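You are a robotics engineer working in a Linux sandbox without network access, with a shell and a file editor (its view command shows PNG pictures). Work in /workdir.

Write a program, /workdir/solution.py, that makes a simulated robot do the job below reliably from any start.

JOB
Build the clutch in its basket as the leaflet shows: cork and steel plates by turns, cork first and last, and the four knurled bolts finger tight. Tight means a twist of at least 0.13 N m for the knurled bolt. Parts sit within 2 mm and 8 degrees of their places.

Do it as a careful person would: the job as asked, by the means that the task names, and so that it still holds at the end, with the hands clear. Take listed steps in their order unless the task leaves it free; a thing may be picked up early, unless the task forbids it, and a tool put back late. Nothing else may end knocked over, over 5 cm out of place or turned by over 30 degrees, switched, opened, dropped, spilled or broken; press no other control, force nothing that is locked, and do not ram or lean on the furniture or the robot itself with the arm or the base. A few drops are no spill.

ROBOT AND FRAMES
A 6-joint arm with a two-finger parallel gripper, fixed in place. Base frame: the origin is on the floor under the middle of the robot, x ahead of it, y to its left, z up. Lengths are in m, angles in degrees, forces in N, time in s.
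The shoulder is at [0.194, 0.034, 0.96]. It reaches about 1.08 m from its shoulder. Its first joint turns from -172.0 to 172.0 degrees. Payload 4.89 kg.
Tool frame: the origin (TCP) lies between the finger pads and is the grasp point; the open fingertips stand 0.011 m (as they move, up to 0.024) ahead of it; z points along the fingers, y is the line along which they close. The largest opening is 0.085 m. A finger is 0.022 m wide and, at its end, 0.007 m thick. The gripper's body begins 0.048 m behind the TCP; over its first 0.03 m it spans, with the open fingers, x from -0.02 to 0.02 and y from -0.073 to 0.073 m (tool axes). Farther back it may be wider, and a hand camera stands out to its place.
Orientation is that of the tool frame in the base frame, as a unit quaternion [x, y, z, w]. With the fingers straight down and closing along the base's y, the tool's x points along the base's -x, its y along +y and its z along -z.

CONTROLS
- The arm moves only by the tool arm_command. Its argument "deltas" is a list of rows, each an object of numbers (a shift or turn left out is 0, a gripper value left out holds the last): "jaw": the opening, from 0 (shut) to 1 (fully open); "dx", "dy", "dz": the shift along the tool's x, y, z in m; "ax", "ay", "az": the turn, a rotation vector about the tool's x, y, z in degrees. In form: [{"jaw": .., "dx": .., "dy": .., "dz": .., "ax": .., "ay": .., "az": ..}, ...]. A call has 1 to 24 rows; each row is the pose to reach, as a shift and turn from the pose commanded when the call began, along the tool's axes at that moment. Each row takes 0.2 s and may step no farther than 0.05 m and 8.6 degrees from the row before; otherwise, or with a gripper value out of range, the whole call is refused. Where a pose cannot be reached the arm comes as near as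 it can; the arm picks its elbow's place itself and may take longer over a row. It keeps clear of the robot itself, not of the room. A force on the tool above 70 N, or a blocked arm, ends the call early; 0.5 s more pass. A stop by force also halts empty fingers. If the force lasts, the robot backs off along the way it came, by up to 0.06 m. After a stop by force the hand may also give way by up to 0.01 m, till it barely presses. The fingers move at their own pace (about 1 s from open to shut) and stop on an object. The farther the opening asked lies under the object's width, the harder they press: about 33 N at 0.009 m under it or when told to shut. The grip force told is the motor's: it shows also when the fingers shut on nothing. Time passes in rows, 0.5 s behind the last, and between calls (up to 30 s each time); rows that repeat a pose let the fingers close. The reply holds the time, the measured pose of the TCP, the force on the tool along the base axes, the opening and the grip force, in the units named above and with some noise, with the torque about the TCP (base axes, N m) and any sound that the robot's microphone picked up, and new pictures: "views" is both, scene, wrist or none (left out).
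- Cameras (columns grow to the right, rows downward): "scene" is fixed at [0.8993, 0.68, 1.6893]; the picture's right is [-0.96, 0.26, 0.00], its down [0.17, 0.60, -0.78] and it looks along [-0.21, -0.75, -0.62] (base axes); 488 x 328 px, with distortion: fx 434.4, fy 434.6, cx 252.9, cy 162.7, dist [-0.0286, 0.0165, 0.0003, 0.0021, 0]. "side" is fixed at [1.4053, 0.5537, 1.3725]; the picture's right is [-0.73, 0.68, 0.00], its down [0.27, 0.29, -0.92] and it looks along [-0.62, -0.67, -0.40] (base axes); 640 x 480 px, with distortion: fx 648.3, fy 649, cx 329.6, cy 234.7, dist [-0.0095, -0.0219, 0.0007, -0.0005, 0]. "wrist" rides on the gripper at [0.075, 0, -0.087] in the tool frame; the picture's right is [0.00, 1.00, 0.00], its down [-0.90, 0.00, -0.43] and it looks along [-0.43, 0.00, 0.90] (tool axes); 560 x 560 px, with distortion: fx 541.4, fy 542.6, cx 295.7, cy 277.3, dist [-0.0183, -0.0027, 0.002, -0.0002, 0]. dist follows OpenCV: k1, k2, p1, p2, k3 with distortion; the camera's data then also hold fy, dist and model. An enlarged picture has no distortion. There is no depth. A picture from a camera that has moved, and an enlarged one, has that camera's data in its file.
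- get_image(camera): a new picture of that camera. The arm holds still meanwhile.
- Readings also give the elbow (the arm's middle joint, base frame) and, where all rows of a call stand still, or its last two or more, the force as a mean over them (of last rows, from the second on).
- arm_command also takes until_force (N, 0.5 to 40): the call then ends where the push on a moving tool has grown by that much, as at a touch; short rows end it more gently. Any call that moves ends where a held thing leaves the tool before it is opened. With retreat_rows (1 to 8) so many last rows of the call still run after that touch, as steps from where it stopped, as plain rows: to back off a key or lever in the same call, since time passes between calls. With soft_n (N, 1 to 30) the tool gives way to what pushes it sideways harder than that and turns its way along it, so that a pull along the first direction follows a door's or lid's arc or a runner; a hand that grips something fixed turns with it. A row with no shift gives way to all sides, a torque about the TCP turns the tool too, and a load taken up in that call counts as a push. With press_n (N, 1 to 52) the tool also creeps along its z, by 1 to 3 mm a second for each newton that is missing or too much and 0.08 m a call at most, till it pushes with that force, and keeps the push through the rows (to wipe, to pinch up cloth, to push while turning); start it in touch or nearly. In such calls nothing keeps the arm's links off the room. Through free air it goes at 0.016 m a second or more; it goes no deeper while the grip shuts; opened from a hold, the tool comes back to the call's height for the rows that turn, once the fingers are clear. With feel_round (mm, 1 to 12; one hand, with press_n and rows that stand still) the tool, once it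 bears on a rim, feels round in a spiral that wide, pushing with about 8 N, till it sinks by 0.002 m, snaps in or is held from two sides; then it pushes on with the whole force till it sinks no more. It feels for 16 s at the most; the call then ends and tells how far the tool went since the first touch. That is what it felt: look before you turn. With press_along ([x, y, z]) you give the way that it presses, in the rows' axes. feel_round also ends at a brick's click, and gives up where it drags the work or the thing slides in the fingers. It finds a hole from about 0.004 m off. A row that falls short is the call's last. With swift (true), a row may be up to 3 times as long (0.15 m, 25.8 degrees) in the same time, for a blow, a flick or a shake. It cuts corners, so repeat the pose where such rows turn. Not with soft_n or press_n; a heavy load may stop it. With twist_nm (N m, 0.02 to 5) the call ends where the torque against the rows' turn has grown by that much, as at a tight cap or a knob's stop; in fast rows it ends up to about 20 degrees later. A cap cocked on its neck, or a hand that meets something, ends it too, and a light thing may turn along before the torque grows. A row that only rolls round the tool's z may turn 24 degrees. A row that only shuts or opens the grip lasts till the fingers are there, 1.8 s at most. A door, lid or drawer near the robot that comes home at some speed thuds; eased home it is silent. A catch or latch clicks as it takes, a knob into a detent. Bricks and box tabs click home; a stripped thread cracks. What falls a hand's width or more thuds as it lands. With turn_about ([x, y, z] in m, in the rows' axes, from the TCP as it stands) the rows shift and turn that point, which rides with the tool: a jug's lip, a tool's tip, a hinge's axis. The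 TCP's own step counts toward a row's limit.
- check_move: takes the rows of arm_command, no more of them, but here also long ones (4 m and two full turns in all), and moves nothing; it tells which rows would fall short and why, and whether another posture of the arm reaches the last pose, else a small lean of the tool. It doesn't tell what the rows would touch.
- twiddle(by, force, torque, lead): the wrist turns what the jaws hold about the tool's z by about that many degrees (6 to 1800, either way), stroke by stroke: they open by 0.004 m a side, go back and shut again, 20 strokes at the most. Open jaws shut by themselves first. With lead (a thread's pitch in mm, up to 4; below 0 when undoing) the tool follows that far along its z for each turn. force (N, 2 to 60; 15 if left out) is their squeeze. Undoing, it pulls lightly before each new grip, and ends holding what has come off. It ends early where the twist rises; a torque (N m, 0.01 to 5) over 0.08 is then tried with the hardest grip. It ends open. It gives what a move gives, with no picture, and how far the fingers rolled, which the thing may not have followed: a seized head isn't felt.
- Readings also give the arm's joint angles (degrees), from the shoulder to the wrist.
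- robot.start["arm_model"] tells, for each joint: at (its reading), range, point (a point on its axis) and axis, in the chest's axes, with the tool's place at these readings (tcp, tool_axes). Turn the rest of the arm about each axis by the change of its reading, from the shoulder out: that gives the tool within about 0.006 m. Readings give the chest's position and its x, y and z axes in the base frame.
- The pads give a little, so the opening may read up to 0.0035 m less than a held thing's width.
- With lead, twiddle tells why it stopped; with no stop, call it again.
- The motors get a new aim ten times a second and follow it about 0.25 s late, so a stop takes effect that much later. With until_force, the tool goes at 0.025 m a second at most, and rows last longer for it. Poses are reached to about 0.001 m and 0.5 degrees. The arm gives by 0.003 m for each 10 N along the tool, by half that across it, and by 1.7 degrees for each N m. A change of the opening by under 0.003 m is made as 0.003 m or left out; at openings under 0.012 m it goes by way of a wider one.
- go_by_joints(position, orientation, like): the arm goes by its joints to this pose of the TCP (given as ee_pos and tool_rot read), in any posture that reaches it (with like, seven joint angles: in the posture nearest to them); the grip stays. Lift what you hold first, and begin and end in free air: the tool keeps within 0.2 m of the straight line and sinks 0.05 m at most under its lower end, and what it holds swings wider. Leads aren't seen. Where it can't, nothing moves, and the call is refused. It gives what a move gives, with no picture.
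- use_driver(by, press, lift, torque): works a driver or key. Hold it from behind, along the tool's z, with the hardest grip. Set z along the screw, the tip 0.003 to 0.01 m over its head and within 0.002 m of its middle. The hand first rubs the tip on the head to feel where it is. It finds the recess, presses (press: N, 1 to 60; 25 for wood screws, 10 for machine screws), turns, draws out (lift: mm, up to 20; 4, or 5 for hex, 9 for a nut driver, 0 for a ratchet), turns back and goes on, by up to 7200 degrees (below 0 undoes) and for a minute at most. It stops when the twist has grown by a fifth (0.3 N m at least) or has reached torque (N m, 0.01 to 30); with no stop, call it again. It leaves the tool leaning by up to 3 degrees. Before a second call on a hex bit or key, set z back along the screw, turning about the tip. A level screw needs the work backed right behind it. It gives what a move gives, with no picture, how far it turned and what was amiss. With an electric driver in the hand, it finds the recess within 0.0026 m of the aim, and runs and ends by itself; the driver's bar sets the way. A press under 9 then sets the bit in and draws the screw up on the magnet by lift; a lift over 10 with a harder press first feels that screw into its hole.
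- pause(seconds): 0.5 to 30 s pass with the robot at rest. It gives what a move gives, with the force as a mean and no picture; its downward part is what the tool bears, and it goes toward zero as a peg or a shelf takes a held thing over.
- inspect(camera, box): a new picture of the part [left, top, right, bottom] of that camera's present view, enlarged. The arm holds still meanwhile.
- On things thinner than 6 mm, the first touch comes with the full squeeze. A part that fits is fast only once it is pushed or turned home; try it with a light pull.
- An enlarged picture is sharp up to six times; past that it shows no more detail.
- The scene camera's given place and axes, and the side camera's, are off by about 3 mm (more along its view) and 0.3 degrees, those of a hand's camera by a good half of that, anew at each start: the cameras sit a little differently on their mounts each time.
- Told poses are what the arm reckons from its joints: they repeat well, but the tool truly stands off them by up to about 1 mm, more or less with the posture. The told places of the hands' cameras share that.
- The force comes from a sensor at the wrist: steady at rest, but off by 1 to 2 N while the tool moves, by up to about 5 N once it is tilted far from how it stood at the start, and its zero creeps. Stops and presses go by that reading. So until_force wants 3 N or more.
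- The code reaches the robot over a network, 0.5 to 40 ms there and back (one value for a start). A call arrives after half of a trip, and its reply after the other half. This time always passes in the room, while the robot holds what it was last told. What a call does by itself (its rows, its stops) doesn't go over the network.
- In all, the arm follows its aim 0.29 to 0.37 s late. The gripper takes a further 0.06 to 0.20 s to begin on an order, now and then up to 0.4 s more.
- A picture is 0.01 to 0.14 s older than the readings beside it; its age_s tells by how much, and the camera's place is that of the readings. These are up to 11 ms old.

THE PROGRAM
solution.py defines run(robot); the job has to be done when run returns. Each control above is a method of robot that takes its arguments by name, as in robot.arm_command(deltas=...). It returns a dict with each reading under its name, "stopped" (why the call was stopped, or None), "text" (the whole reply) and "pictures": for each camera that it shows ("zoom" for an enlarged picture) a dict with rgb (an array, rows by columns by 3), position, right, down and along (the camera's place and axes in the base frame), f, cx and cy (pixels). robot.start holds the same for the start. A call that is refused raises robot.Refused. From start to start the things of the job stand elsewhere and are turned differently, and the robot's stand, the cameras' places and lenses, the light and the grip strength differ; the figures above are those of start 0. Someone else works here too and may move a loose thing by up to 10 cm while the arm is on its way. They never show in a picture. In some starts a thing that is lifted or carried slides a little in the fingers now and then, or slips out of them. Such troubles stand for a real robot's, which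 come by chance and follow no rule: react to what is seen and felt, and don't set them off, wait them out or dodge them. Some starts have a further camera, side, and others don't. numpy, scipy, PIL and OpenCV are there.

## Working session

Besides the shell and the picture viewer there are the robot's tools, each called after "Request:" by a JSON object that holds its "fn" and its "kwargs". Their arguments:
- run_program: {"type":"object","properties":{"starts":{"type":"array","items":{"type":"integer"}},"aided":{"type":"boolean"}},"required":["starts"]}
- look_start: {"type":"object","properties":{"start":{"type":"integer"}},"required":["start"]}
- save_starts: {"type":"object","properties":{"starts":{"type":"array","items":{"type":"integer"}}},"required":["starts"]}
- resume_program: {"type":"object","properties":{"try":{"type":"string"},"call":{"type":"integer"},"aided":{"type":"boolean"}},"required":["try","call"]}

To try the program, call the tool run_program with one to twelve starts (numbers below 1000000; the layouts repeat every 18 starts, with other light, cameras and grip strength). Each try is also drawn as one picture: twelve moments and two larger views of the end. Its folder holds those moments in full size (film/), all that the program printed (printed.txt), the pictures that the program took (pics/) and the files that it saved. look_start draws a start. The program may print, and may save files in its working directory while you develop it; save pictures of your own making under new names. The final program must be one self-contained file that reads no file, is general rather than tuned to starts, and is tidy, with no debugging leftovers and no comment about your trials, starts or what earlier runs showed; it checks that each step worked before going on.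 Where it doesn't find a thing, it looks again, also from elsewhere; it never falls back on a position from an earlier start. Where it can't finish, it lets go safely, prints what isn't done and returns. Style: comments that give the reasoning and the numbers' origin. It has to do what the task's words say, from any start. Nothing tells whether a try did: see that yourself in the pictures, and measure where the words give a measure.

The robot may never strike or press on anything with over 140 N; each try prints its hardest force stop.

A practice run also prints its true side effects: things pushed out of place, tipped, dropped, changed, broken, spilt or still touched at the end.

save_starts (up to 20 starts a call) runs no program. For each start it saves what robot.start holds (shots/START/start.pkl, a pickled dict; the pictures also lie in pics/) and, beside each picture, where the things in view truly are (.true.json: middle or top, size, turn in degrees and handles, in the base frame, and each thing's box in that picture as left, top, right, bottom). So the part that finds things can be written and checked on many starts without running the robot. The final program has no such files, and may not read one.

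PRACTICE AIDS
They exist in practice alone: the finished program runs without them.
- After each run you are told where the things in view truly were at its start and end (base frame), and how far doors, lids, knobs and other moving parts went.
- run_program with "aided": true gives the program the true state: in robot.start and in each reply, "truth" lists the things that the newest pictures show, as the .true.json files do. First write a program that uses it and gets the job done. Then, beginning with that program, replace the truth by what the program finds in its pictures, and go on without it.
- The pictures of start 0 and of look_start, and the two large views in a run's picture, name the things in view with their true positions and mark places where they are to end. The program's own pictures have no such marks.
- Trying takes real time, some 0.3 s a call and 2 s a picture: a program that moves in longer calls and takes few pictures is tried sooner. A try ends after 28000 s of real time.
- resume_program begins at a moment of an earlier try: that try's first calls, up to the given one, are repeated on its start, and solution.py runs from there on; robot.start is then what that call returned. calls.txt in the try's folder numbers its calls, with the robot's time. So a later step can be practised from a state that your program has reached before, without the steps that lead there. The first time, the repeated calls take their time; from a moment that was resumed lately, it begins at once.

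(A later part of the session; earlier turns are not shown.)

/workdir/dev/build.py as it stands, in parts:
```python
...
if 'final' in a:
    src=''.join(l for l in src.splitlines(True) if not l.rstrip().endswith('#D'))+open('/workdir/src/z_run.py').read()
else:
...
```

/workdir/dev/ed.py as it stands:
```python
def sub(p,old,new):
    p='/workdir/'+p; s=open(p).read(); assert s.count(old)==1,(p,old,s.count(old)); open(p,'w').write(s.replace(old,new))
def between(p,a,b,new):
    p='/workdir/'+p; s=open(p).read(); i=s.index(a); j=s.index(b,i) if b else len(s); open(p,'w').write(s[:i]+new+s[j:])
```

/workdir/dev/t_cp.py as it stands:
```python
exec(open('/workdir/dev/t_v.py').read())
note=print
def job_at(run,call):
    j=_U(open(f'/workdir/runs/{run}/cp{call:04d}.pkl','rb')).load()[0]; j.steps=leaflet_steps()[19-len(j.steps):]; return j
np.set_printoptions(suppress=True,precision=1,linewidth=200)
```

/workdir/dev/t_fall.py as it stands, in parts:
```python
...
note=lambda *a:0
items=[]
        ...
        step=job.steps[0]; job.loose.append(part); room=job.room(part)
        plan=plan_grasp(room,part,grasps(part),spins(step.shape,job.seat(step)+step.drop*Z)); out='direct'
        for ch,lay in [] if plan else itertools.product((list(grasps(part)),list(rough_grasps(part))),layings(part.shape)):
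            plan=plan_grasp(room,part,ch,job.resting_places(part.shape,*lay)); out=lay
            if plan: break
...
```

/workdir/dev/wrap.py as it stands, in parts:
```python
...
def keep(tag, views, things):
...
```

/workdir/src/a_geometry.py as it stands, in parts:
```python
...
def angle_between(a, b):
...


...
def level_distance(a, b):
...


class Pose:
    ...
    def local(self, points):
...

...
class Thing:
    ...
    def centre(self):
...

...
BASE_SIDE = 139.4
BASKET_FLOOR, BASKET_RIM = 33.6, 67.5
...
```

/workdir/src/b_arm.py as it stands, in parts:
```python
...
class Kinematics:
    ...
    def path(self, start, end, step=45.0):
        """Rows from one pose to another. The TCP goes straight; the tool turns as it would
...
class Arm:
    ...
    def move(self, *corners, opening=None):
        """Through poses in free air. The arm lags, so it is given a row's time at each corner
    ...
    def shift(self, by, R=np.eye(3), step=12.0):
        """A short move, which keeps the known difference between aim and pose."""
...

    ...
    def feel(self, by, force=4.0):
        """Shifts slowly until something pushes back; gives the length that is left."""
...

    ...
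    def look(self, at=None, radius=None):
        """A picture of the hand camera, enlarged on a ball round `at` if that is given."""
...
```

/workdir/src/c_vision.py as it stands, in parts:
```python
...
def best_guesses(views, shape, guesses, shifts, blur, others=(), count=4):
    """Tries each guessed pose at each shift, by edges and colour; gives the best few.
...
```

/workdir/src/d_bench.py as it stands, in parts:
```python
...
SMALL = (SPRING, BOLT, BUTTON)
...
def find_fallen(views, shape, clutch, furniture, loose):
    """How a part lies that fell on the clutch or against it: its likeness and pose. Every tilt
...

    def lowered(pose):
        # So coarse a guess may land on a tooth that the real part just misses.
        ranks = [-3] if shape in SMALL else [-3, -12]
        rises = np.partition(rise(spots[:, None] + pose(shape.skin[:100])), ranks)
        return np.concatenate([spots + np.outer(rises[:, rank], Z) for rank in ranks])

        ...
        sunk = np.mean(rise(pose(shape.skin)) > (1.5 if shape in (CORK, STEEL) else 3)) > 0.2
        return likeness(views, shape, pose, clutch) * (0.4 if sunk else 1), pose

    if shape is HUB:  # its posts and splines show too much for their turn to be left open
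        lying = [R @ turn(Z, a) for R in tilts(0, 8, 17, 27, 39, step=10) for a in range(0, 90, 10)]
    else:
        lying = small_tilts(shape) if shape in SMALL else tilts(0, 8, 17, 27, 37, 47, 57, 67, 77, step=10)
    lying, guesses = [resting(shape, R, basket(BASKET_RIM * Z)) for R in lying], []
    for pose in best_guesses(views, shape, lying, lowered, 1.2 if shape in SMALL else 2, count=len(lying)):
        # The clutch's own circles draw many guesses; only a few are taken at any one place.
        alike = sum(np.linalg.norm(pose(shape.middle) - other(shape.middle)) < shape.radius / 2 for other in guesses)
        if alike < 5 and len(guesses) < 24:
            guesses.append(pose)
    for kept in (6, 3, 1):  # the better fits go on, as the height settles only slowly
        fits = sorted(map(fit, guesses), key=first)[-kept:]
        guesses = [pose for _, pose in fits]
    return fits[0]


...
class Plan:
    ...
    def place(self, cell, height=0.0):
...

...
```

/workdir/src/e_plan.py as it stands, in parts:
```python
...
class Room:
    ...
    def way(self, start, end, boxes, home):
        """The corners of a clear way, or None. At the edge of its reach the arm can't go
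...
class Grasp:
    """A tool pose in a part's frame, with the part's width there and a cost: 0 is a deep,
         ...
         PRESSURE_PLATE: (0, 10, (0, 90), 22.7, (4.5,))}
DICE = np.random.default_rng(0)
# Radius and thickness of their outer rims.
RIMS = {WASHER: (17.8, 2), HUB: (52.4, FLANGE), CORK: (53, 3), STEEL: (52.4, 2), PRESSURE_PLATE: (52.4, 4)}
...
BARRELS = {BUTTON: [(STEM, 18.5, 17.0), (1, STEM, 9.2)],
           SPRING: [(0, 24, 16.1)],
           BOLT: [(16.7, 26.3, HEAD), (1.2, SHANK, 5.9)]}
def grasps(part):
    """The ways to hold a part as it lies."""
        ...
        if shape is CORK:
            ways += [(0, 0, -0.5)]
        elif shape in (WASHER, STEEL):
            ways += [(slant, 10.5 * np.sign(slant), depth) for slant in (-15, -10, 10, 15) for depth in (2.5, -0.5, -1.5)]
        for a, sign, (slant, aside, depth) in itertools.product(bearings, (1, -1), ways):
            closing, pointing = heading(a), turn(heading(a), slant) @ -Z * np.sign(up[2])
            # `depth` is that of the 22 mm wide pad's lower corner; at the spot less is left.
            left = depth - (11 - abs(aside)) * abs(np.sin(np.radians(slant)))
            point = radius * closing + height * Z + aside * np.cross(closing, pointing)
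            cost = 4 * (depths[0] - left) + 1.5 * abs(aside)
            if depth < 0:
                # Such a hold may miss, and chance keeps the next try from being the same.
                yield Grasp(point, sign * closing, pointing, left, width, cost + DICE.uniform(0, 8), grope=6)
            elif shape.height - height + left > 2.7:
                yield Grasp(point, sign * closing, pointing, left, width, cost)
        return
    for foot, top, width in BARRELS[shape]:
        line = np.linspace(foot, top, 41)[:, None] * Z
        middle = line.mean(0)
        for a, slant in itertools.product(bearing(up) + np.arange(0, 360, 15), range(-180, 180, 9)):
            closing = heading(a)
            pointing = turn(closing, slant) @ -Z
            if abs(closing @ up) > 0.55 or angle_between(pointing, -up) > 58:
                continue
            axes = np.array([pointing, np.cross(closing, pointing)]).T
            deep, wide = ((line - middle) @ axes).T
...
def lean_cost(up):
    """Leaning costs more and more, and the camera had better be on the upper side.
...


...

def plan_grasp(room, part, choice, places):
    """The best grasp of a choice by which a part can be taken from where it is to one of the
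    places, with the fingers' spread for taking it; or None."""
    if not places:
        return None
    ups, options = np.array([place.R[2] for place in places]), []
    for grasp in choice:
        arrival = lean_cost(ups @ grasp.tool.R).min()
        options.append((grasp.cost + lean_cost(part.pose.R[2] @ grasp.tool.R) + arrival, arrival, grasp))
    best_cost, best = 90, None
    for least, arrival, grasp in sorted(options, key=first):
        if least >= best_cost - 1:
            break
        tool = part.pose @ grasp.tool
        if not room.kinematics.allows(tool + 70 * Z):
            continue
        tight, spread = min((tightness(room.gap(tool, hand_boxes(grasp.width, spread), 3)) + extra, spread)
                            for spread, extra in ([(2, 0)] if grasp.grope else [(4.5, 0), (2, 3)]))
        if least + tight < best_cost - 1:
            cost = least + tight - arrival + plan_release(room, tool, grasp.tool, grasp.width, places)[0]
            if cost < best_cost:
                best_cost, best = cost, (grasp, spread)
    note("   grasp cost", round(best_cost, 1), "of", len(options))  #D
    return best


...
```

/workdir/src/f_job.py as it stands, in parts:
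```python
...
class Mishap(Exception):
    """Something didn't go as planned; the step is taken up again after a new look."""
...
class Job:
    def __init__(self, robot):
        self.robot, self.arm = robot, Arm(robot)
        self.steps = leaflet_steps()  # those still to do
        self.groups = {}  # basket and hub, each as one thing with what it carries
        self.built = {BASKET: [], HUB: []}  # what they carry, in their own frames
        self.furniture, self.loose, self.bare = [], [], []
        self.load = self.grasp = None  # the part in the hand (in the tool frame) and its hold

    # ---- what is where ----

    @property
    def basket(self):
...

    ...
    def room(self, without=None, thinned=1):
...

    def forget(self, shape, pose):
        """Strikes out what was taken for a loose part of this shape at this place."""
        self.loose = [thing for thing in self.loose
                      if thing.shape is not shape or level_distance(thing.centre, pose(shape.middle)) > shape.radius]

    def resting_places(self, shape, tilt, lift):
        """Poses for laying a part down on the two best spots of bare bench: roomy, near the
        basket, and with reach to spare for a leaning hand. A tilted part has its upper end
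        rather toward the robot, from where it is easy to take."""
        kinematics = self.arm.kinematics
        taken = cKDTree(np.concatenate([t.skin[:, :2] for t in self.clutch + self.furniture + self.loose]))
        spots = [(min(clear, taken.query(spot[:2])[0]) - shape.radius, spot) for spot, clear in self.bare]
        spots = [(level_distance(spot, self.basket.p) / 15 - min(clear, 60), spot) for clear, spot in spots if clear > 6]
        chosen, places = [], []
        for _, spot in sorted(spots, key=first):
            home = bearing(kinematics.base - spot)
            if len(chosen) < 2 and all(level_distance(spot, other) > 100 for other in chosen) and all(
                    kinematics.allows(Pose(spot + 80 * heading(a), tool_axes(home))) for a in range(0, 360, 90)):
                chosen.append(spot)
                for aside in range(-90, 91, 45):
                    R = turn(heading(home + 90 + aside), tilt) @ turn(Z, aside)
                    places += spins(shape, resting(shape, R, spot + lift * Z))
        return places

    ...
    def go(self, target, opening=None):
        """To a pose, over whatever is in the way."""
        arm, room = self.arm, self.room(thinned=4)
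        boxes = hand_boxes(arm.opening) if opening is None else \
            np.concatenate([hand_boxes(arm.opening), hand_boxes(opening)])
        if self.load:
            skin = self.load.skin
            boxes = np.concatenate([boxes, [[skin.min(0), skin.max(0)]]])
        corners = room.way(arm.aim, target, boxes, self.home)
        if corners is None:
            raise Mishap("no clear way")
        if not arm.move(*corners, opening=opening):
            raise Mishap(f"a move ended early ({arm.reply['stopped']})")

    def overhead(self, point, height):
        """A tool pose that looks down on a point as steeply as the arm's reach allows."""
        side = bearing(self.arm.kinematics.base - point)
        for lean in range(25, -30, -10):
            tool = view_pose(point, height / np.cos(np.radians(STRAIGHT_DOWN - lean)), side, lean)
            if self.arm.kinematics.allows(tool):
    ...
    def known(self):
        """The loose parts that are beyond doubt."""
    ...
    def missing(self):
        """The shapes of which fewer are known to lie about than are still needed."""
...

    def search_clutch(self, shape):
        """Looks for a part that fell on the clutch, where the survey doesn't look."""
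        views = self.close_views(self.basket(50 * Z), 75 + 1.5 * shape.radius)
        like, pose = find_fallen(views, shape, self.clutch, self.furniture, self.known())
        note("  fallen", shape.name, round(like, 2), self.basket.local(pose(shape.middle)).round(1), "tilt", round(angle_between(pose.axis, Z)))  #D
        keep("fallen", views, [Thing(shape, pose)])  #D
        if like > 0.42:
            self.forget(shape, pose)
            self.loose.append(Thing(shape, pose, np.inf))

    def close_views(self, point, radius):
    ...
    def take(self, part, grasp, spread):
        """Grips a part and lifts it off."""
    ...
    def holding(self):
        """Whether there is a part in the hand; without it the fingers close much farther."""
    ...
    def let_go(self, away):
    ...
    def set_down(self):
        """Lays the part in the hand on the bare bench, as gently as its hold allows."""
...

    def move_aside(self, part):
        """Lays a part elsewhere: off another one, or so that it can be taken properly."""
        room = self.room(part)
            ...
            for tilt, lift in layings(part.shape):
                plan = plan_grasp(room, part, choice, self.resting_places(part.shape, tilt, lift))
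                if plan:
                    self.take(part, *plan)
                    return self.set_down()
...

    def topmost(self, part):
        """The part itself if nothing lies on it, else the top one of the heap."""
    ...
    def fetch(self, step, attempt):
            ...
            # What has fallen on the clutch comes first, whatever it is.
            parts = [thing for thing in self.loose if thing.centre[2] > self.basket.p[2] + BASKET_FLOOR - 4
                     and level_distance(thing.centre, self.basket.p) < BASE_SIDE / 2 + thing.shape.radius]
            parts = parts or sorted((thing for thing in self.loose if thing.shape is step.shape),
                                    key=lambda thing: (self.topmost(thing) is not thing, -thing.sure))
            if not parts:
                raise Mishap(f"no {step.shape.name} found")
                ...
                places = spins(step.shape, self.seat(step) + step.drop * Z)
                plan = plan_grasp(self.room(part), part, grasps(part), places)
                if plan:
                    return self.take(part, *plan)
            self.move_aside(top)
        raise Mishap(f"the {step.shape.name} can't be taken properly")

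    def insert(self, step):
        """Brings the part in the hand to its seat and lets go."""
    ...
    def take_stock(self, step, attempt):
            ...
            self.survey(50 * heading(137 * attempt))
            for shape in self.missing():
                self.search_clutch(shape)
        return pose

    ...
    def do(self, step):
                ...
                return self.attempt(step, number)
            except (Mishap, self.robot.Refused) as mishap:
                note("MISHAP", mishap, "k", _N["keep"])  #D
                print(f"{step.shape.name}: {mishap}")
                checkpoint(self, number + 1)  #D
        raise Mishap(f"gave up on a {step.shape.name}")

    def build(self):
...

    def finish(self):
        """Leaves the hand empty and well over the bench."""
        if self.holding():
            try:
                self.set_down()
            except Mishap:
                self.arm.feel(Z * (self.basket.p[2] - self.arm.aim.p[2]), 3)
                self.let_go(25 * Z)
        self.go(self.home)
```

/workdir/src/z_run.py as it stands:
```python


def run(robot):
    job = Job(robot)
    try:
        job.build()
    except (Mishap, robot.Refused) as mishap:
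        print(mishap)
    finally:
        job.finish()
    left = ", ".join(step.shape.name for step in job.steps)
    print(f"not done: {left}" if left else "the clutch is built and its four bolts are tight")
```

```bash
cd /workdir && cp -r src /tmp/src_043 && cat > /tmp/e2.py <<'EOF'
import sys; sys.path.insert(0,'dev')
from ed import *
between('src/e_plan.py','''            point = radius * closing + height * Z + aside''','''        return
    for foot, top, width in BARRELS[shape]:''','''            if depth < 0 or shape.height - height + left > 2.7:
                yield Grasp(radius * closing + height * Z + aside * np.cross(closing, pointing), sign * closing,
                            pointing, left, width, 4 * (depths[0] - left) + 1.5 * abs(aside), grope=6 * (depth < 0))
''')
sub('src/e_plan.py','DICE = np.random.default_rng(0)\n','')
sub('src/e_plan.py','''def plan_grasp(room, part, choice, places):
    """The best grasp of a choice by which a part can be taken from where it is to one of the
    places, with the fingers' spread for taking it; or None."""
    if not places:
        return None
    ups, options = np.array([place.R[2] for place in places]), []
    for grasp in choice:
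        arrival = lean_cost(ups @ grasp.tool.R).min()
        options.append((grasp.cost + lean_cost(part.pose.R[2] @ grasp.tool.R) + arrival, arrival, grasp))
    best_cost, best = 90, None
''','''def plan_grasp(room, part, choice, places, attempt):
    """The best grasp of a choice by which a part can be taken from where it is to one of the
    places, with the fingers' spread for taking it; or None. In later attempts chance has a
    growing say, so that a hold that failed isn't tried over and over."""
    if not places:
        return None
    ups, options, dice = np.array([place.R[2] for place in places]), [], np.random.default_rng(attempt)
    for grasp in choice:
        arrival = lean_cost(ups @ grasp.tool.R).min()
        cost = grasp.cost + lean_cost(part.pose.R[2] @ grasp.tool.R) + dice.uniform(0, 5 * attempt)
        options.append((cost + arrival, arrival, grasp))
    best_cost, best = 90 + 3 * attempt, None
''')
sub('src/f_job.py','def move_aside(self, part):','def move_aside(self, part, attempt):')
sub('src/f_job.py','self.resting_places(part.shape, tilt, lift))\n                if plan','self.resting_places(part.shape, tilt, lift), attempt)\n                if plan')
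sub('src/f_job.py','part, grasps(part), places)','part, grasps(part), places, attempt)')
sub('src/f_job.py','self.move_aside(top)','self.move_aside(top, attempt)')
sub('src/f_job.py','''        """Poses for laying a part down on the two best spots of bare bench: roomy, near the
        basket, and with reach to spare for a leaning hand. A tilted part has its upper end
        rather toward the robot, from where it is easy to take."""
        kinematics = self.arm.kinematics
        taken = cKDTree(np.concatenate([t.skin[:, :2] for t in self.clutch + self.furniture + self.loose]))
        spots = [(min(clear, taken.query(spot[:2])[0]) - shape.radius, spot) for spot, clear in self.bare]
        spots = [(level_distance(spot, self.basket.p) / 15 - min(clear, 60), spot) for clear, spot in spots if clear > 6]
        chosen, places = [], []
''','''        """Poses for laying a part down on the two best spots of bare bench: roomy, near the
        basket, a hand's width from anything tall, and with reach to spare for a leaning hand.
        A tilted part has its upper end rather toward the robot, from where it is easy to take."""
        kinematics = self.arm.kinematics
        skin = np.concatenate([thing.skin for thing in self.clutch + self.furniture + self.loose])
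        taken, tall = cKDTree(skin[:, :2]), cKDTree(skin[skin[:, 2] > self.basket.p[2] + 60, :2])
        spots, chosen, places = [], [], []
        for spot, clear in self.bare:
            clear, elbow_room = (d - shape.radius for d in (min(clear, taken.query(spot[:2])[0]), tall.query(spot[:2])[0]))
            if clear > 6:
                spots.append((level_distance(spot, self.basket.p) / 15 - min(clear, 60) - min(elbow_room, 150) / 2, spot))
''')
sub('src/f_job.py','''            parts = [thing for thing in self.loose if thing.centre[2] > self.basket.p[2] + BASKET_FLOOR - 4
                     and level_distance(thing.centre, self.basket.p) < BASE_SIDE / 2 + thing.shape.radius]
            parts = parts or sorted((thing for thing in self.loose if thing.shape is step.shape),
                                    key=lambda thing: (self.topmost(thing) is not thing, -thing.sure))
''','''            parts = list(filter(self.on_clutch, self.loose)) or sorted(
                (thing for thing in self.loose if thing.shape is step.shape),
                key=lambda thing: (self.topmost(thing) is not thing, -thing.sure))
''')
sub('src/f_job.py','''    def forget(self, shape, pose):''','''    def on_clutch(self, thing):
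        """Whether a loose thing lies in or on the basket, or leans against its wall."""
        x, y, z = self.basket.local(thing.skin).T
        return ((np.hypot(x, y) < BASE_SIDE / 2) & (z > BASKET_FLOOR - 4)).any()

    def forget(self, shape, pose):''')
sub('src/f_job.py','''    def search_clutch(self, shape):
        """Looks for a part that fell on the clutch, where the survey doesn't look."""
        views = self.close_views(self.basket(50 * Z), 75 + 1.5 * shape.radius)
        like, pose = find_fallen(views, shape, self.clutch, self.furniture, self.known())
        note("  fallen", shape.name, round(like, 2), self.basket.local(pose(shape.middle)).round(1), "tilt", round(angle_between(pose.axis, Z)))  #D
        keep("fallen", views, [Thing(shape, pose)])  #D
        if like > 0.42:
            self.forget(shape, pose)
            self.loose.append(Thing(shape, pose, np.inf))
''','''    def search_clutch(self, shape, count):
        """Looks for parts that fell on the clutch, where the survey doesn't look."""
        views = self.close_views(self.basket(50 * Z), 75 + 1.5 * shape.radius)
        for _ in range(count):
            like, pose = find_fallen(views, shape, self.clutch, self.furniture, self.known())
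            note("  fallen", shape.name, round(like, 2), self.basket.local(pose(shape.middle)).round(1), "tilt", round(angle_between(pose.axis, Z)))  #D
            keep("fallen", views, [Thing(shape, pose)])  #D
            if like < 0.42:
                break
            self.forget(shape, pose)
            self.loose.append(Thing(shape, pose, np.inf))
''')
sub('src/f_job.py','''            for shape in self.missing():
                self.search_clutch(shape)''','''            for shape, count in self.missing().items():
                self.search_clutch(shape, count)''')
sub('src/d_bench.py','''    def lowered(pose):
''','''    def lowered(spots, pose):
''')
between('src/d_bench.py','''    for pose in best_guesses(views, shape, lying, lowered''','''    for kept in (6, 3, 1)''','''    # The clutch's own circles draw the guesses to its middle. So the spots round it are tried
    # by themselves, and only a few guesses are taken at any one place.
    inner = np.linalg.norm(spots, axis=1) < 0.6 * shape.radius + 15
    for zone, most in (spots[inner], 14), (spots[~inner], 26):
        for pose in best_guesses(views, shape, lying, functools.partial(lowered, zone),
                                 1.2 if shape in SMALL else 2, count=len(lying)) if len(zone) else []:
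            alike = sum(np.linalg.norm(pose(shape.middle) - other(shape.middle)) < shape.radius / 2 for other in guesses)
            if alike < 5 and len(guesses) < most:
                guesses.append(pose)
''')
EOF
python3 /tmp/e2.py && sed -i 's/plan_grasp(room,part,grasps(part),spins(step.shape,job.seat(step)+step.drop\*Z))/plan_grasp(room,part,grasps(part),spins(step.shape,job.seat(step)+step.drop*Z),0)/; s/job.resting_places(part.shape,\*lay))/job.resting_places(part.shape,*lay),0)/' dev/t_fall.py && cat dev/load.py && for r in 028_start19 028_start20 028_start32 029_start22 029_start25 029_start26 029_start27 029_start29 031_start21 031_start23 031_start25 031_start29 043_start0; do for f in runs/$r/*fallen*; do b=$(basename $f); echo -n "$r:$((10#${b:1:3})) "; done; done
```

```text
import sys,pickle,glob,numpy as np,cv2
sys.path.insert(0,'/workdir/dev')
from mont import mont
src=''.join(open(f).read() for f in sorted(glob.glob('/workdir/src/[a-y]_*.py')))
exec(compile(src,'src','exec'),globals())
def undump(d,mount=Pose()):
    v=View(dict(rgb=d['rgb'],f=d['f'],cx=d['c'][0],cy=d['c'][1],position=d['p']/1000,right=d['R'][:,0],down=d['R'][:,1],along=d['R'][:,2]),mount,d['opening'])
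    return v
def bgr(v): return np.clip(v.rgb if hasattr(v,'rgb') else v,0,255).astype(np.uint8)[...,::-1].copy()
import json
def truth(i):
    out={}
    for f in glob.glob(f'/workdir/shots/{i%18}/pics/*.true.json'):
        for t in json.load(open(f))['things']:
            t['p']=1000*np.array(t['centre'])
            out[(t['name'],tuple(t['centre']))]=t
    return list(out.values())
def survey(i):
    f=sorted(glob.glob(f'/workdir/runs/01[012]_start{i}/survey.pkl'))[-1]
    d=pickle.load(open(f,'rb')); m=Pose(*d['mount'])
    return dict(first=undump(d['first'],m),cal=[undump(v,m) for v in d['cal']],survey=[undump(v,m) for v in d['survey']],basket=Pose(*d['basket']),mount=m)
def overlay(view,items,k=2,colour=(255,0,255),creases=True):
    im=cv2.resize(bgr(view),None,fx=k,fy=k,interpolation=cv2.INTER_CUBIC)
    for it in items:
        e,_=visible_edges(view,it[0],it[1],it[2] if len(it)>2 else (),creases)
        if len(e):
            for p in view.project(it[1](e[:,0])):
                cv2.circle(im,tuple(int(round(c*16)) for c in (p+0.5)*k-0.5),16,colour,-1,cv2.LINE_AA,4)
    return im
M13=Pose([-1.12,0.44,-1.53],turn([-0.15,0.11,0.14]))
def close13(name):
    out=[]
    for f in sorted(glob.glob(f'/workdir/runs/005_start13/{name}[012]z.pkl')):
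        p=pickle.load(open(f,'rb'))['pic']; out.append(View(p,M13,85.0))
    return out
028_start19:80 028_start20:120 028_start20:130 028_start32:101 029_start22:11 029_start22:14 029_start22:17 029_start25:31 029_start25:40 029_start25:49 029_start26:11 029_start26:14 029_start26:17 029_start27:11 029_start27:14 029_start27:17 029_start29:34 029_start29:42 031_start21:34 031_start23:24 031_start23:52 031_start25:11 031_start25:14 031_start25:17 031_start25:52 031_start25:76 031_start29:53 043_start0:20 043_start0:28 043_start0:36 
```

```bash
cd /workdir && export OMP_NUM_THREADS=1 OPENBLAS_NUM_THREADS=1; (python3 dev/t_fall.py 028_start19:80 028_start20:120 028_start20:130 028_start32:101 029_start22:11 029_start22:14 029_start22:17 029_start25:31 029_start25:40 029_start25:49 029_start26:11 029_start26:14 029_start26:17 029_start27:11 029_start27:14 > /tmp/f1.txt 2>&1 &) ; python3 dev/t_fall.py 043_start0:20 043_start0:28 029_start27:17 029_start29:34 029_start29:42 031_start21:34 031_start23:24 031_start23:52 031_start25:11 031_start25:14 031_start25:17 031_start25:52 031_start25:76 031_start29:53; sleep 20; cat /tmp/f1.txt
```

```text
043_start0:20 cork plate 0.77 [  3.7 -82.   51.8] tilt 30 21s 0s ('direct', (18.5, 4.5, np.float64(0.0), 30))
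043_start0:28 cork plate 0.85 [ 0.1  1.6 66.5] tilt 20 21s 0s ('direct', (18.5, 4.5, np.float64(0.0), 20))
029_start27:17 hub 0.65 [35.7 10.6 90.3] tilt 1 50s 0s ('direct', (61.8, 4.5, np.float64(0.0), 1))
029_start29:34 cork plate 0.8 [  2.3 -61.5  43.7] tilt 46 21s 0s ('direct', (18.5, 4.5, np.float64(0.0), 46))
029_start29:42 cork plate 0.76 [ 0.9  1.9 67.2] tilt 22 22s 0s ('direct', (18.5, 4.5, np.float64(0.0), 22))
031_start21:34 cork plate 0.77 [ 39.3 -32.1  52.3] tilt 43 22s 0s ('direct', (18.5, 4.5, np.float64(0.0), 43))
031_start23:24 cork plate 0.71 [ -7.  -64.3  45. ] tilt 51 26s 0s ('direct', (18.5, 4.5, np.float64(0.0), 51))
031_start23:52 cork plate 0.75 [ 41.8 -35.8  51. ] tilt 36 26s 0s ('direct', (18.5, 4.5, np.float64(0.0), 36))
031_start25:11 hub 0.72 [41.1 -1.3 91.1] tilt 0 53s 0s ('direct', (61.8, 4.5, np.float64(0.0), 0))
031_start25:14 hub 0.71 [41.1 -1.  91.1] tilt 0 51s 0s ('direct', (61.8, 4.5, np.float64(0.0), 0))
031_start25:17 hub 0.74 [40.9 -1.1 91. ] tilt 0 49s 0s ('direct', (61.8, 4.5, np.float64(0.0), 0))
031_start25:52 steel plate 0.56 [ 0.  58.1 38.8] tilt 48 18s 0s ('direct', (14.1, 4.5, np.float64(4.8), 48))
031_start25:76 thrust button 0.83 [ 5.9  3.5 84.4] tilt 1 4s 4s ('direct', (17.0, 4.5, np.float64(4.0), 1))
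031_start29:53 cork plate 0.78 [ 38.9 -32.2  52.3] tilt 45 24s 0s ('direct', (18.5, 4.5, np.float64(0.0), 45))
028_start19:80 spring 0.73 [ 34.4 -34.1  68.9] tilt 6 4s 1s ('direct', (16.1, 4.5, np.float64(0.0), 6))
028_start20:120 bolt 0.85 [24.   6.7 70.4] tilt 90 4s 33s ((90, 1), (np.float64(19.013344273150214), 2, np.float64(22.5), 15))
028_start20:130 bolt 0.76 [49.2  5.1 68. ] tilt 58 4s 1s ('direct', (18.0, 4.5, np.float64(4.0), 13))
028_start32:101 bolt 0.84 [-1.4 28.4 70.8] tilt 89 4s 5s ((90, 1), (18.0, 2, np.float64(6.0), 8))
029_start22:11 hub 0.72 [38.  -2.7 91. ] tilt 0 52s 0s ('direct', (61.8, 4.5, np.float64(0.0), 0))
029_start22:14 hub 0.72 [38.1 -2.6 90.2] tilt 0 51s 0s ('direct', (61.8, 4.5, np.float64(0.0), 0))
029_start22:17 hub 0.73 [38.2 -2.8 90.9] tilt 0 49s 0s ('direct', (61.8, 4.5, np.float64(0.0), 0))
029_start25:31 steel plate 0.44 [38.2 65.8 36. ] tilt 49 21s 0s ('direct', (14.1, 4.5, np.float64(0.0), 49))
029_start25:40 steel plate 0.85 [-2.5 -0.8 64.7] tilt 19 21s 0s ('direct', (14.1, 2, np.float64(0.0), 19))
029_start25:49 steel plate 0.88 [-0.8 -1.8 64.7] tilt 19 21s 0s ('direct', (14.1, 2, np.float64(0.0), 19))
029_start26:11 hub 0.7 [ 6.7 -2.2 73.1] tilt 18 58s 0s ('direct', (61.8, 4.5, np.float64(0.0), 18))
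029_start26:14 hub 0.68 [ 6.8 -2.  73.1] tilt 18 51s 0s ('direct', (61.8, 4.5, np.float64(0.0), 18))
029_start26:17 hub 0.68 [ 7.  -2.3 72.9] tilt 18 52s 0s ('direct', (61.8, 4.5, np.float64(0.0), 18))
```

```bash
cd /workdir && cat > /tmp/e3.py <<'EOF'
import sys; sys.path.insert(0,'dev')
from ed import *
sub('src/f_job.py','''        corners = room.way(arm.aim, target, boxes, self.home)
        if corners is None:
            raise Mishap("no clear way")
        if not arm.move(*corners, opening=opening):
            raise Mishap(f"a move ended early ({arm.reply['stopped']})")
''','''        corners = room.way(arm.aim, target, boxes, self.home)
        if corners is None and np.linalg.norm(self.arrival.p - arm.aim.p) < 80:
            # Small corrections may have led to the end of a joint; they are taken back.
            corners = room.way(self.arrival, target, boxes, self.home)
            corners = corners and [self.arrival, *corners]
        if corners is None:
            raise Mishap("no clear way")
        if not arm.move(*corners, opening=opening):
            raise Mishap(f"a move ended early ({arm.reply['stopped']})")
        self.arrival = target
''')
sub('src/f_job.py','''        self.load = self.grasp = None  # the part in the hand (in the tool frame) and its hold
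''','''        self.load = self.grasp = None  # the part in the hand (in the tool frame) and its hold
        self.arrival = self.arm.aim  # where the last planned way ended
        # A picture that shows too little can leave a fit with nothing to work on.
        self.troubles = (Mishap, robot.Refused, ValueError, IndexError, cv2.error)
''')
sub('src/f_job.py','''            except (Mishap, self.robot.Refused) as mishap:
                note("MISHAP", mishap, "k", _N["keep"])  #D
                print(f"{step.shape.name}: {mishap}")
''','''            except self.troubles as trouble:
                note("MISHAP", trouble, "k", _N["keep"], "" if isinstance(trouble, Mishap) else _tb.format_exc())  #D
                print(f"{step.shape.name}: {trouble}")
''')
between('src/f_job.py','''    def finish(self):''',None,'''    def finish(self):
        """Leaves the hand empty and well over the bench."""
        arm = self.arm
        try:
            if self.holding():
                self.set_down()
            self.go(self.home)
        except self.troubles:
            # With no way open, a part is lowered where it is, and the hand goes straight up.
            if self.holding():
                arm.feel(Z * (self.basket.p[2] - arm.aim.p[2]), 3)
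                self.let_go(25 * Z)
            arm.shift(100 * Z)
''')
open('src/z_run.py','w').write('''

def run(robot):
    job = Job(robot)
    try:
        job.build()
    except job.troubles as trouble:
        print(trouble)
    if job.groups:  # until the basket is found, the hand is empty and stays high
        job.finish()
    left = ", ".join(step.shape.name for step in job.steps)
    print(f"not done: {left}" if left else "the clutch is built and its four bolts are tight")
''')
EOF
python3 /tmp/e3.py && python3 dev/build.py tries=8
```

```text
(no output)
```

Request:
{"fn": "run_program", "kwargs": {"starts": [36,37,38,39,40,41,42,43]}}

```text
start 36: the program ran to its end; ended at 876 s after 478 calls; force stops 0; side effects: none; picture: runs/044_start36/film.png
truly, at the start (base frame, m): thrust washer middle [0.736, -0.545, 0.759], turned -135.0 degrees; clutch hub middle [0.475, -0.412, 0.764], turned 167.0 degrees; pressure plate middle [0.394, -0.767, 0.766], turned -157.0 degrees; cork plate middle [0.691, -0.177, 0.759], turned -135.0 degrees; steel plate middle [0.384, -0.554, 0.759], turned -135.0 degrees; cork plate middle [0.585, -0.283, 0.759], turned -135.0 degrees; steel plate middle [0.278, -0.66, 0.759], turned -135.0 degrees; cork plate middle [0.793, -0.279, 0.759], turned -135.0 degrees; steel plate middle [0.486, -0.655, 0.759], turned -135.0 degrees; cork plate middle [0.687, -0.385, 0.759], turned -135.0 degrees; thrust button middle [0.351, -0.644, 0.758], turned -61.0 degrees; clutch spring middle [0.872, -0.1, 0.752], turned -84.0 degrees; clutch spring middle [0.74, -0.073, 0.752], turned 120.0 degrees; clutch spring middle [0.959, -0.333, 0.752], turned 38.0 degrees; clutch spring middle [0.819, -0.053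, 0.752], turned -172.0 degrees; knurled bolt middle [0.136, -0.811, 0.749], turned -135.0 degrees
truly, at the end (base frame, m): thrust washer middle [0.598, -0.527, 0.775], turned -137.0 degrees; clutch hub middle [0.598, -0.527, 0.8], turned 135.0 degrees; pressure plate middle [0.394, -0.767, 0.766], turned -157.0 degrees; cork plate middle [0.691, -0.177, 0.759], turned -135.0 degrees; steel plate middle [0.597, -0.527, 0.784], turned -135.0 degrees; cork plate middle [0.597, -0.527, 0.791], turned -135.0 degrees; steel plate middle [0.597, -0.526, 0.789], turned -135.0 degrees; cork plate middle [0.598, -0.527, 0.781], turned -135.0 degrees; steel plate middle [0.596, -0.526, 0.799], turned -122.0 degrees; cork plate middle [0.597, -0.527, 0.786], turned -135.0 degrees; thrust button middle [0.351, -0.644, 0.758], turned -61.0 degrees; clutch spring middle [0.872, -0.1, 0.752], turned -84.0 degrees; clutch spring middle [0.74, -0.073, 0.752], turned 120.0 degrees; clutch spring middle [0.959, -0.333, 0.752], turned 38.0 degrees; clutch spring middle [0.819, -0.053, 0.752], turned -172.0 degrees; knurled bolt middle [0.136, -0.811, 0.749], turned -135.0 degrees
steel plate: the steel plate isn't in its seat
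steel plate: no way to take the steel plate
steel plate: no way to take the steel plate
steel plate: no way to take the steel plate
steel plate: no way to take the steel plate
steel plate: no way to take the steel plate
steel plate: no way to take the steel plate
steel plate: no way to take the steel plate
steps left 12

start 37: the program ran to its end; ended at 1739 s after 904 calls; force stops 0; side effects: none; picture: runs/044_start37/film.png
truly, at the start (base frame, m): thrust washer middle [0.669, -0.646, 0.759], turned -138.0 degrees; clutch hub middle [0.408, -0.481, 0.764], turned 107.0 degrees; pressure plate middle [0.309, -0.776, 0.765], turned 31.0 degrees; cork plate middle [0.66, -0.278, 0.759], turned -135.0 degrees; steel plate middle [0.314, -0.618, 0.759], turned -136.0 degrees; cork plate middle [0.554, -0.384, 0.759], turned -135.0 degrees; steel plate middle [0.207, -0.723, 0.759], turned -136.0 degrees; cork plate middle [0.762, -0.38, 0.759], turned -135.0 degrees; steel plate middle [0.415, -0.721, 0.759], turned -136.0 degrees; cork plate middle [0.655, -0.486, 0.759], turned -135.0 degrees; thrust button middle [0.502, -0.503, 0.748], turned -18.0 degrees; clutch spring middle [0.918, -0.276, 0.752], turned 165.0 degrees; clutch spring middle [0.959, -0.42, 0.752], turned -154.0 degrees; clutch spring middle [0.852, -0.16, 0.752], turned 134.0 degrees; clutch spring middle [0.847, -0.219, 0.752], turned -169.0 degrees; knurled bolt middle [0.103, -0.764, 0.751], turned 119.0 degrees
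truly, at the end (base frame, m): thrust washer middle [0.526, -0.598, 0.775], turned -139.0 degrees; clutch hub middle [0.527, -0.597, 0.8], turned 135.0 degrees; pressure plate middle [0.527, -0.597, 0.806], turned 45.0 degrees; cork plate middle [0.527, -0.597, 0.786], turned -135.0 degrees; steel plate middle [0.527, -0.597, 0.784], turned -135.0 degrees; cork plate middle [0.527, -0.597, 0.791], turned -135.0 degrees; steel plate middle [0.527, -0.598, 0.789], turned -135.0 degrees; cork plate middle [0.527, -0.598, 0.781], turned -135.0 degrees; steel plate middle [0.527, -0.598, 0.794], turned -135.0 degrees; cork plate middle [0.527, -0.598, 0.796], turned -135.0 degrees; thrust button middle [0.527, -0.597, 0.813], turned -12.0 degrees; clutch spring middle [0.527, -0.624, 0.814], turned -150.0 degrees; clutch spring middle [0.5, -0.598, 0.814], turned 175.0 degrees; clutch spring middle [0.527, -0.572, 0.814], turned 29.0 degrees; clutch spring middle [0.552, -0.597, 0.814], turned 131.0 degrees; knurled bolt middle [0.553, -0.597, 0.823], turned 9.0 degrees
steel plate: a move ended early (stopped in row 13: the held thing left the tool; the commanded pose is now the measured one)
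cork plate: the thrust button isn't where it was
cork plate: the thrust button has been moved
cork plate: the thrust button has been moved
cork plate: the thrust button has been moved
cork plate: no way to take the thrust button
cork plate: the thrust button has been moved
bolt tight: the twist reached 0.22 N m
bolt tight: the twist reached 0.22 N m
bolt: the bolt has been moved
bolt tight: the twist reached 0.22 N m
bolt tight: the twist reached 0.22 N m
steps left 0

start 38: the program ran to its end; ended at 1264 s after 595 calls; force stops 0; side effects: none; picture: runs/044_start38/film.png
truly, at the start (base frame, m): thrust washer middle [0.649, -0.58, 0.759], turned -140.0 degrees; clutch hub middle [0.377, -0.446, 0.764], turned -76.0 degrees; pressure plate middle [0.278, -0.755, 0.765], turned 109.0 degrees; cork plate middle [0.624, -0.242, 0.759], turned -135.0 degrees; steel plate middle [0.284, -0.585, 0.759], turned -133.0 degrees; cork plate middle [0.518, -0.348, 0.759], turned -135.0 degrees; steel plate middle [0.181, -0.695, 0.759], turned -133.0 degrees; cork plate middle [0.726, -0.344, 0.759], turned -135.0 degrees; steel plate middle [0.389, -0.684, 0.759], turned -133.0 degrees; cork plate middle [0.62, -0.45, 0.759], turned -135.0 degrees; thrust button middle [0.632, -0.523, 0.75], turned 128.0 degrees; clutch spring middle [0.533, -0.215, 0.752], turned -129.0 degrees; clutch spring middle [0.818, -0.387, 0.752], turned 107.0 degrees; clutch spring middle [0.886, -0.436, 0.752], turned -49.0 degrees; clutch spring middle [0.799, -0.15, 0.752], turned -88.0 degrees; knurled bolt middle [0.052, -0.686, 0.749], turned 173.0 degrees
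truly, at the end (base frame, m): thrust washer middle [0.492, -0.562, 0.775], turned -155.0 degrees; clutch hub middle [0.492, -0.562, 0.8], turned -45.0 degrees; pressure plate middle [0.492, -0.562, 0.806], turned 135.0 degrees; cork plate middle [0.492, -0.562, 0.796], turned -135.0 degrees; steel plate middle [0.491, -0.562, 0.784], turned -134.0 degrees; cork plate middle [0.492, -0.562, 0.791], turned -134.0 degrees; steel plate middle [0.492, -0.562, 0.789], turned -135.0 degrees; cork plate middle [0.492, -0.562, 0.781], turned -135.0 degrees; steel plate middle [0.491, -0.563, 0.794], turned -134.0 degrees; cork plate middle [0.492, -0.562, 0.786], turned -135.0 degrees; thrust button middle [0.491, -0.562, 0.813], turned -163.0 degrees; clutch spring middle [0.518, -0.562, 0.814], turned 140.0 degrees; clutch spring middle [0.492, -0.589, 0.814], turned 167.0 degrees; clutch spring middle [0.466, -0.563, 0.814], turned -34.0 degrees; clutch spring middle [0.492, -0.537, 0.814], turned -73.0 degrees; knurled bolt middle [0.491, -0.536, 0.823], turned -148.0 degrees
bolt tight: the twist reached 0.17 N m
bolt tight: the twist reached 0.17 N m
bolt tight: the twist reached 0.22 N m
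bolt tight: the twist reached 0.22 N m
steps left 0

start 39: the program ran to its end; ended at 1461 s after 677 calls; force stops 0; side effects: none; picture: runs/044_start39/film.png
truly, at the start (base frame, m): thrust washer middle [0.729, -0.577, 0.759], turned -139.0 degrees; clutch hub middle [0.502, -0.389, 0.764], turned -129.0 degrees; pressure plate middle [0.38, -0.715, 0.766], turned 70.0 degrees; cork plate middle [0.73, -0.207, 0.759], turned -135.0 degrees; steel plate middle [0.392, -0.533, 0.759], turned -137.0 degrees; cork plate middle [0.624, -0.313, 0.759], turned -135.0 degrees; steel plate middle [0.282, -0.635, 0.759], turned -137.0 degrees; cork plate middle [0.832, -0.309, 0.759], turned -135.0 degrees; steel plate middle [0.49, -0.638, 0.759], turned -137.0 degrees; cork plate middle [0.726, -0.415, 0.759], turned -135.0 degrees; thrust button middle [0.413, -0.843, 0.75], turned -134.0 degrees; clutch spring middle [0.961, -0.247, 0.752], turned -121.0 degrees; clutch spring middle [0.863, -0.405, 0.752], turned 117.0 degrees; clutch spring middle [0.564, -0.252, 0.752], turned 179.0 degrees; clutch spring middle [0.937, -0.069, 0.752], turned -8.0 degrees; knurled bolt middle [0.134, -0.747, 0.749], turned -59.0 degrees
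truly, at the end (base frame, m): thrust washer middle [0.598, -0.527, 0.775], turned -139.0 degrees; clutch hub middle [0.598, -0.527, 0.8], turned -135.0 degrees; pressure plate middle [0.598, -0.527, 0.806], turned 135.0 degrees; cork plate middle [0.598, -0.527, 0.796], turned -135.0 degrees; steel plate middle [0.598, -0.527, 0.789], turned -134.0 degrees; cork plate middle [0.597, -0.527, 0.791], turned -135.0 degrees; steel plate middle [0.598, -0.527, 0.784], turned -135.0 degrees; cork plate middle [0.598, -0.527, 0.786], turned -135.0 degrees; steel plate middle [0.598, -0.527, 0.794], turned -134.0 degrees; cork plate middle [0.598, -0.527, 0.781], turned -135.0 degrees; thrust button middle [0.598, -0.527, 0.813], turned -61.0 degrees; clutch spring middle [0.572, -0.527, 0.814], turned -122.0 degrees; clutch spring middle [0.624, -0.527, 0.814], turned 12.0 degrees; clutch spring middle [0.597, -0.501, 0.814], turned -107.0 degrees; clutch spring middle [0.598, -0.553, 0.814], turned -53.0 degrees; knurled bolt middle [0.598, -0.501, 0.823], turned 33.0 degrees
thrust button: the thrust button has been moved
bolt: a move ended early (stopped in row 13: the held thing left the tool; the commanded pose is now the measured one)
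bolt tight: the twist reached 0.17 N m
bolt tight: the twist reached 0.17 N m
bolt tight: the twist reached 0.17 N m
bolt tight: the twist reached 0.17 N m
steps left 0

start 40: the program ran to its end; ended at 1189 s after 577 calls; force stops 0; side effects: none; picture: runs/044_start40/film.png
truly, at the start (base frame, m): thrust washer middle [0.611, 0.459, 0.759], turned -39.0 degrees; clutch hub middle [0.441, 0.234, 0.764], turned -38.0 degrees; pressure plate middle [0.786, 0.146, 0.766], turned 26.0 degrees; cork plate middle [0.246, 0.473, 0.759], turned -47.0 degrees; steel plate middle [0.579, 0.125, 0.759], turned -42.0 degrees; cork plate middle [0.349, 0.363, 0.759], turned -47.0 degrees; steel plate middle [0.691, 0.024, 0.759], turned -42.0 degrees; cork plate middle [0.352, 0.571, 0.759], turned -47.0 degrees; steel plate middle [0.675, 0.232, 0.759], turned -42.0 degrees; cork plate middle [0.454, 0.461, 0.759], turned -47.0 degrees; thrust button middle [0.863, 0.253, 0.75], turned -108.0 degrees; clutch spring middle [0.318, 0.74, 0.752], turned -11.0 degrees; clutch spring middle [0.113, 0.603, 0.752], turned -1.0 degrees; clutch spring middle [0.243, 0.65, 0.76], turned -171.0 degrees; clutch spring middle [0.192, 0.4, 0.752], turned -178.0 degrees; knurled bolt middle [0.73, -0.093, 0.749], turned -149.0 degrees
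truly, at the end (base frame, m): thrust washer middle [0.563, 0.35, 0.775], turned -29.0 degrees; clutch hub middle [0.562, 0.35, 0.8], turned -45.0 degrees; pressure plate middle [0.563, 0.35, 0.806], turned 45.0 degrees; cork plate middle [0.562, 0.35, 0.796], turned -45.0 degrees; steel plate middle [0.562, 0.35, 0.789], turned -45.0 degrees; cork plate middle [0.562, 0.35, 0.786], turned -45.0 degrees; steel plate middle [0.562, 0.35, 0.784], turned -45.0 degrees; cork plate middle [0.562, 0.35, 0.781], turned -45.0 degrees; steel plate middle [0.562, 0.35, 0.794], turned -45.0 degrees; cork plate middle [0.562, 0.35, 0.791], turned -45.0 degrees; thrust button middle [0.563, 0.35, 0.813], turned -109.0 degrees; clutch spring middle [0.562, 0.324, 0.814], turned -90.0 degrees; clutch spring middle [0.536, 0.35, 0.814], turned 30.0 degrees; clutch spring middle [0.562, 0.376, 0.814], turned 144.0 degrees; clutch spring middle [0.588, 0.35, 0.814], turned -134.0 degrees; knurled bolt middle [0.536, 0.35, 0.823], turned -153.0 degrees
bolt tight: the twist reached 0.17 N m
bolt tight: the twist reached 0.17 N m
bolt tight: the twist reached 0.17 N m
bolt tight: the twist reached 0.17 N m
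steps left 0

start 41: the program ran to its end; ended at 1204 s after 587 calls; force stops 0; side effects: none; picture: runs/044_start41/film.png
truly, at the start (base frame, m): thrust washer middle [0.699, -0.461, 0.759], turned -132.0 degrees; clutch hub middle [0.396, -0.309, 0.764], turned -101.0 degrees; pressure plate middle [0.351, -0.638, 0.767], turned 133.0 degrees; cork plate middle [0.66, -0.136, 0.759], turned -135.0 degrees; steel plate middle [0.313, -0.483, 0.759], turned -135.0 degrees; cork plate middle [0.554, -0.242, 0.759], turned -135.0 degrees; steel plate middle [0.207, -0.589, 0.759], turned -135.0 degrees; cork plate middle [0.762, -0.238, 0.759], turned -135.0 degrees; steel plate middle [0.415, -0.585, 0.759], turned -135.0 degrees; cork plate middle [0.656, -0.344, 0.759], turned -135.0 degrees; thrust button middle [0.33, -0.492, 0.758], turned 78.0 degrees; clutch spring middle [0.596, -0.067, 0.752], turned -125.0 degrees; clutch spring middle [0.856, -0.283, 0.752], turned -80.0 degrees; clutch spring middle [0.811, -0.465, 0.752], turned 112.0 degrees; clutch spring middle [0.766, -0.435, 0.752], turned 37.0 degrees; knurled bolt middle [0.079, -0.668, 0.749], turned -6.0 degrees
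truly, at the end (base frame, m): clutch hub middle [0.527, -0.456, 0.8], turned -135.0 degrees; pressure plate middle [0.527, -0.457, 0.806], turned 136.0 degrees; cork plate middle [0.527, -0.456, 0.796], turned -135.0 degrees; steel plate middle [0.527, -0.457, 0.784], turned -135.0 degrees; cork plate middle [0.527, -0.456, 0.791], turned -135.0 degrees; steel plate middle [0.527, -0.456, 0.789], turned -135.0 degrees; cork plate middle [0.527, -0.456, 0.781], turned -135.0 degrees; steel plate middle [0.526, -0.457, 0.794], turned -135.0 degrees; cork plate middle [0.527, -0.456, 0.786], turned -135.0 degrees; thrust button middle [0.527, -0.456, 0.813], turned 78.0 degrees; clutch spring middle [0.526, -0.431, 0.814], turned -80.0 degrees; clutch spring middle [0.527, -0.482, 0.814], turned -20.0 degrees; clutch spring middle [0.5, -0.457, 0.814], turned 114.0 degrees; clutch spring middle [0.554, -0.456, 0.814], turned 23.0 degrees; knurled bolt middle [0.553, -0.456, 0.823], turned 86.0 degrees; knurled bolt middle [0.527, -0.43, 0.823], turned -130.0 degrees
bolt tight: the twist reached 0.22 N m
bolt tight: the twist reached 0.22 N m
bolt tight: the twist reached 0.17 N m
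bolt tight: the twist reached 0.17 N m
steps left 0

start 42: the program ran to its end; ended at 1339 s after 706 calls; force stops 0; side effects: none; picture: runs/044_start42/film.png
truly, at the start (base frame, m): thrust washer middle [0.672, -0.542, 0.759], turned -135.0 degrees; clutch hub middle [0.414, -0.407, 0.764], turned 35.0 degrees; pressure plate middle [0.315, -0.683, 0.764], turned 112.0 degrees; cork plate middle [0.66, -0.207, 0.759], turned -135.0 degrees; steel plate middle [0.313, -0.554, 0.759], turned -135.0 degrees; cork plate middle [0.554, -0.313, 0.759], turned -135.0 degrees; steel plate middle [0.207, -0.66, 0.759], turned -135.0 degrees; cork plate middle [0.762, -0.309, 0.759], turned -135.0 degrees; steel plate middle [0.415, -0.655, 0.759], turned -135.0 degrees; cork plate middle [0.655, -0.415, 0.759], turned -135.0 degrees; thrust button middle [0.641, -0.668, 0.75], turned -59.0 degrees; clutch spring middle [0.742, -0.018, 0.752], turned 119.0 degrees; clutch spring middle [0.683, -0.072, 0.752], turned -134.0 degrees; clutch spring middle [0.807, -0.414, 0.752], turned -81.0 degrees; clutch spring middle [0.866, -0.15, 0.752], turned 20.0 degrees; knurled bolt middle [0.093, -0.649, 0.749], turned 168.0 degrees
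truly, at the end (base frame, m): thrust washer middle [0.526, -0.527, 0.775], turned -151.0 degrees; clutch hub middle [0.527, -0.527, 0.8], turned 45.0 degrees; pressure plate middle [0.527, -0.527, 0.806], turned 133.0 degrees; cork plate middle [0.527, -0.527, 0.791], turned -135.0 degrees; steel plate middle [0.527, -0.526, 0.784], turned -135.0 degrees; cork plate middle [0.527, -0.527, 0.796], turned -135.0 degrees; steel plate middle [0.526, -0.527, 0.789], turned -135.0 degrees; cork plate middle [0.527, -0.527, 0.781], turned -135.0 degrees; steel plate middle [0.527, -0.526, 0.794], turned -135.0 degrees; cork plate middle [0.527, -0.527, 0.786], turned -135.0 degrees; thrust button middle [0.527, -0.526, 0.813], turned -59.0 degrees; clutch spring middle [0.527, -0.553, 0.814], turned 60.0 degrees; clutch spring middle [0.526, -0.501, 0.814], turned -90.0 degrees; clutch spring middle [0.501, -0.527, 0.814], turned -67.0 degrees; clutch spring middle [0.553, -0.527, 0.814], turned 21.0 degrees; knurled bolt middle [0.553, -0.527, 0.823], turned 171.0 degrees
cork plate: a move ended early (stopped in row 5: the held thing left the tool; the commanded pose is now the measured one)
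bolt tight: the twist reached 0.22 N m
bolt tight: the twist reached 0.22 N m
bolt: the bolt doesn't show in the hand
bolt tight: the twist reached 0.22 N m
bolt tight: the twist reached 0.22 N m
steps left 0

start 43: the program ran to its end; ended at 1391 s after 644 calls; force stops 0; side effects: none; picture: runs/044_start43/film.png
truly, at the start (base frame, m): thrust washer middle [0.634, -0.523, 0.759], turned -143.0 degrees; clutch hub middle [0.436, -0.36, 0.764], turned -69.0 degrees; pressure plate middle [0.337, -0.7, 0.763], turned -15.0 degrees; cork plate middle [0.66, -0.136, 0.759], turned -135.0 degrees; steel plate middle [0.304, -0.472, 0.759], turned -135.0 degrees; cork plate middle [0.554, -0.243, 0.759], turned -135.0 degrees; steel plate middle [0.198, -0.578, 0.759], turned -135.0 degrees; cork plate middle [0.762, -0.238, 0.759], turned -135.0 degrees; steel plate middle [0.406, -0.573, 0.759], turned -135.0 degrees; cork plate middle [0.655, -0.344, 0.759], turned -135.0 degrees; thrust button middle [0.331, -0.398, 0.75], turned 148.0 degrees; clutch spring middle [0.73, 0.053, 0.752], turned 54.0 degrees; clutch spring middle [0.858, -0.279, 0.752], turned -68.0 degrees; clutch spring middle [0.728, -0.033, 0.76], turned -74.0 degrees; clutch spring middle [0.895, -0.118, 0.752], turned -30.0 degrees; knurled bolt middle [0.058, -0.656, 0.749], turned -37.0 degrees
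truly, at the end (base frame, m): thrust washer middle [0.528, -0.455, 0.775], turned -143.0 degrees; clutch hub middle [0.527, -0.456, 0.8], turned -45.0 degrees; pressure plate middle [0.527, -0.457, 0.806], turned 45.0 degrees; cork plate middle [0.527, -0.456, 0.791], turned -135.0 degrees; steel plate middle [0.527, -0.456, 0.794], turned -135.0 degrees; cork plate middle [0.527, -0.456, 0.796], turned -135.0 degrees; steel plate middle [0.527, -0.456, 0.784], turned -135.0 degrees; cork plate middle [0.527, -0.456, 0.781], turned -135.0 degrees; steel plate middle [0.527, -0.457, 0.789], turned -135.0 degrees; cork plate middle [0.527, -0.456, 0.786], turned -135.0 degrees; thrust button middle [0.527, -0.457, 0.813], turned 178.0 degrees; clutch spring middle [0.526, -0.43, 0.814], turned 28.0 degrees; clutch spring middle [0.501, -0.456, 0.814], turned -175.0 degrees; clutch spring middle [0.552, -0.456, 0.814], turned -91.0 degrees; clutch spring middle [0.527, -0.483, 0.814], turned -106.0 degrees; knurled bolt middle [0.527, -0.482, 0.823], turned -106.0 degrees
spring: a move ended early (stopped in row 17: the held thing left the tool; the commanded pose is now the measured one)
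bolt tight: the twist reached 0.17 N m
bolt tight: the twist reached 0.17 N m
bolt tight: the twist reached 0.17 N m
bolt tight: the twist reached 0.17 N m
steps left 0
```

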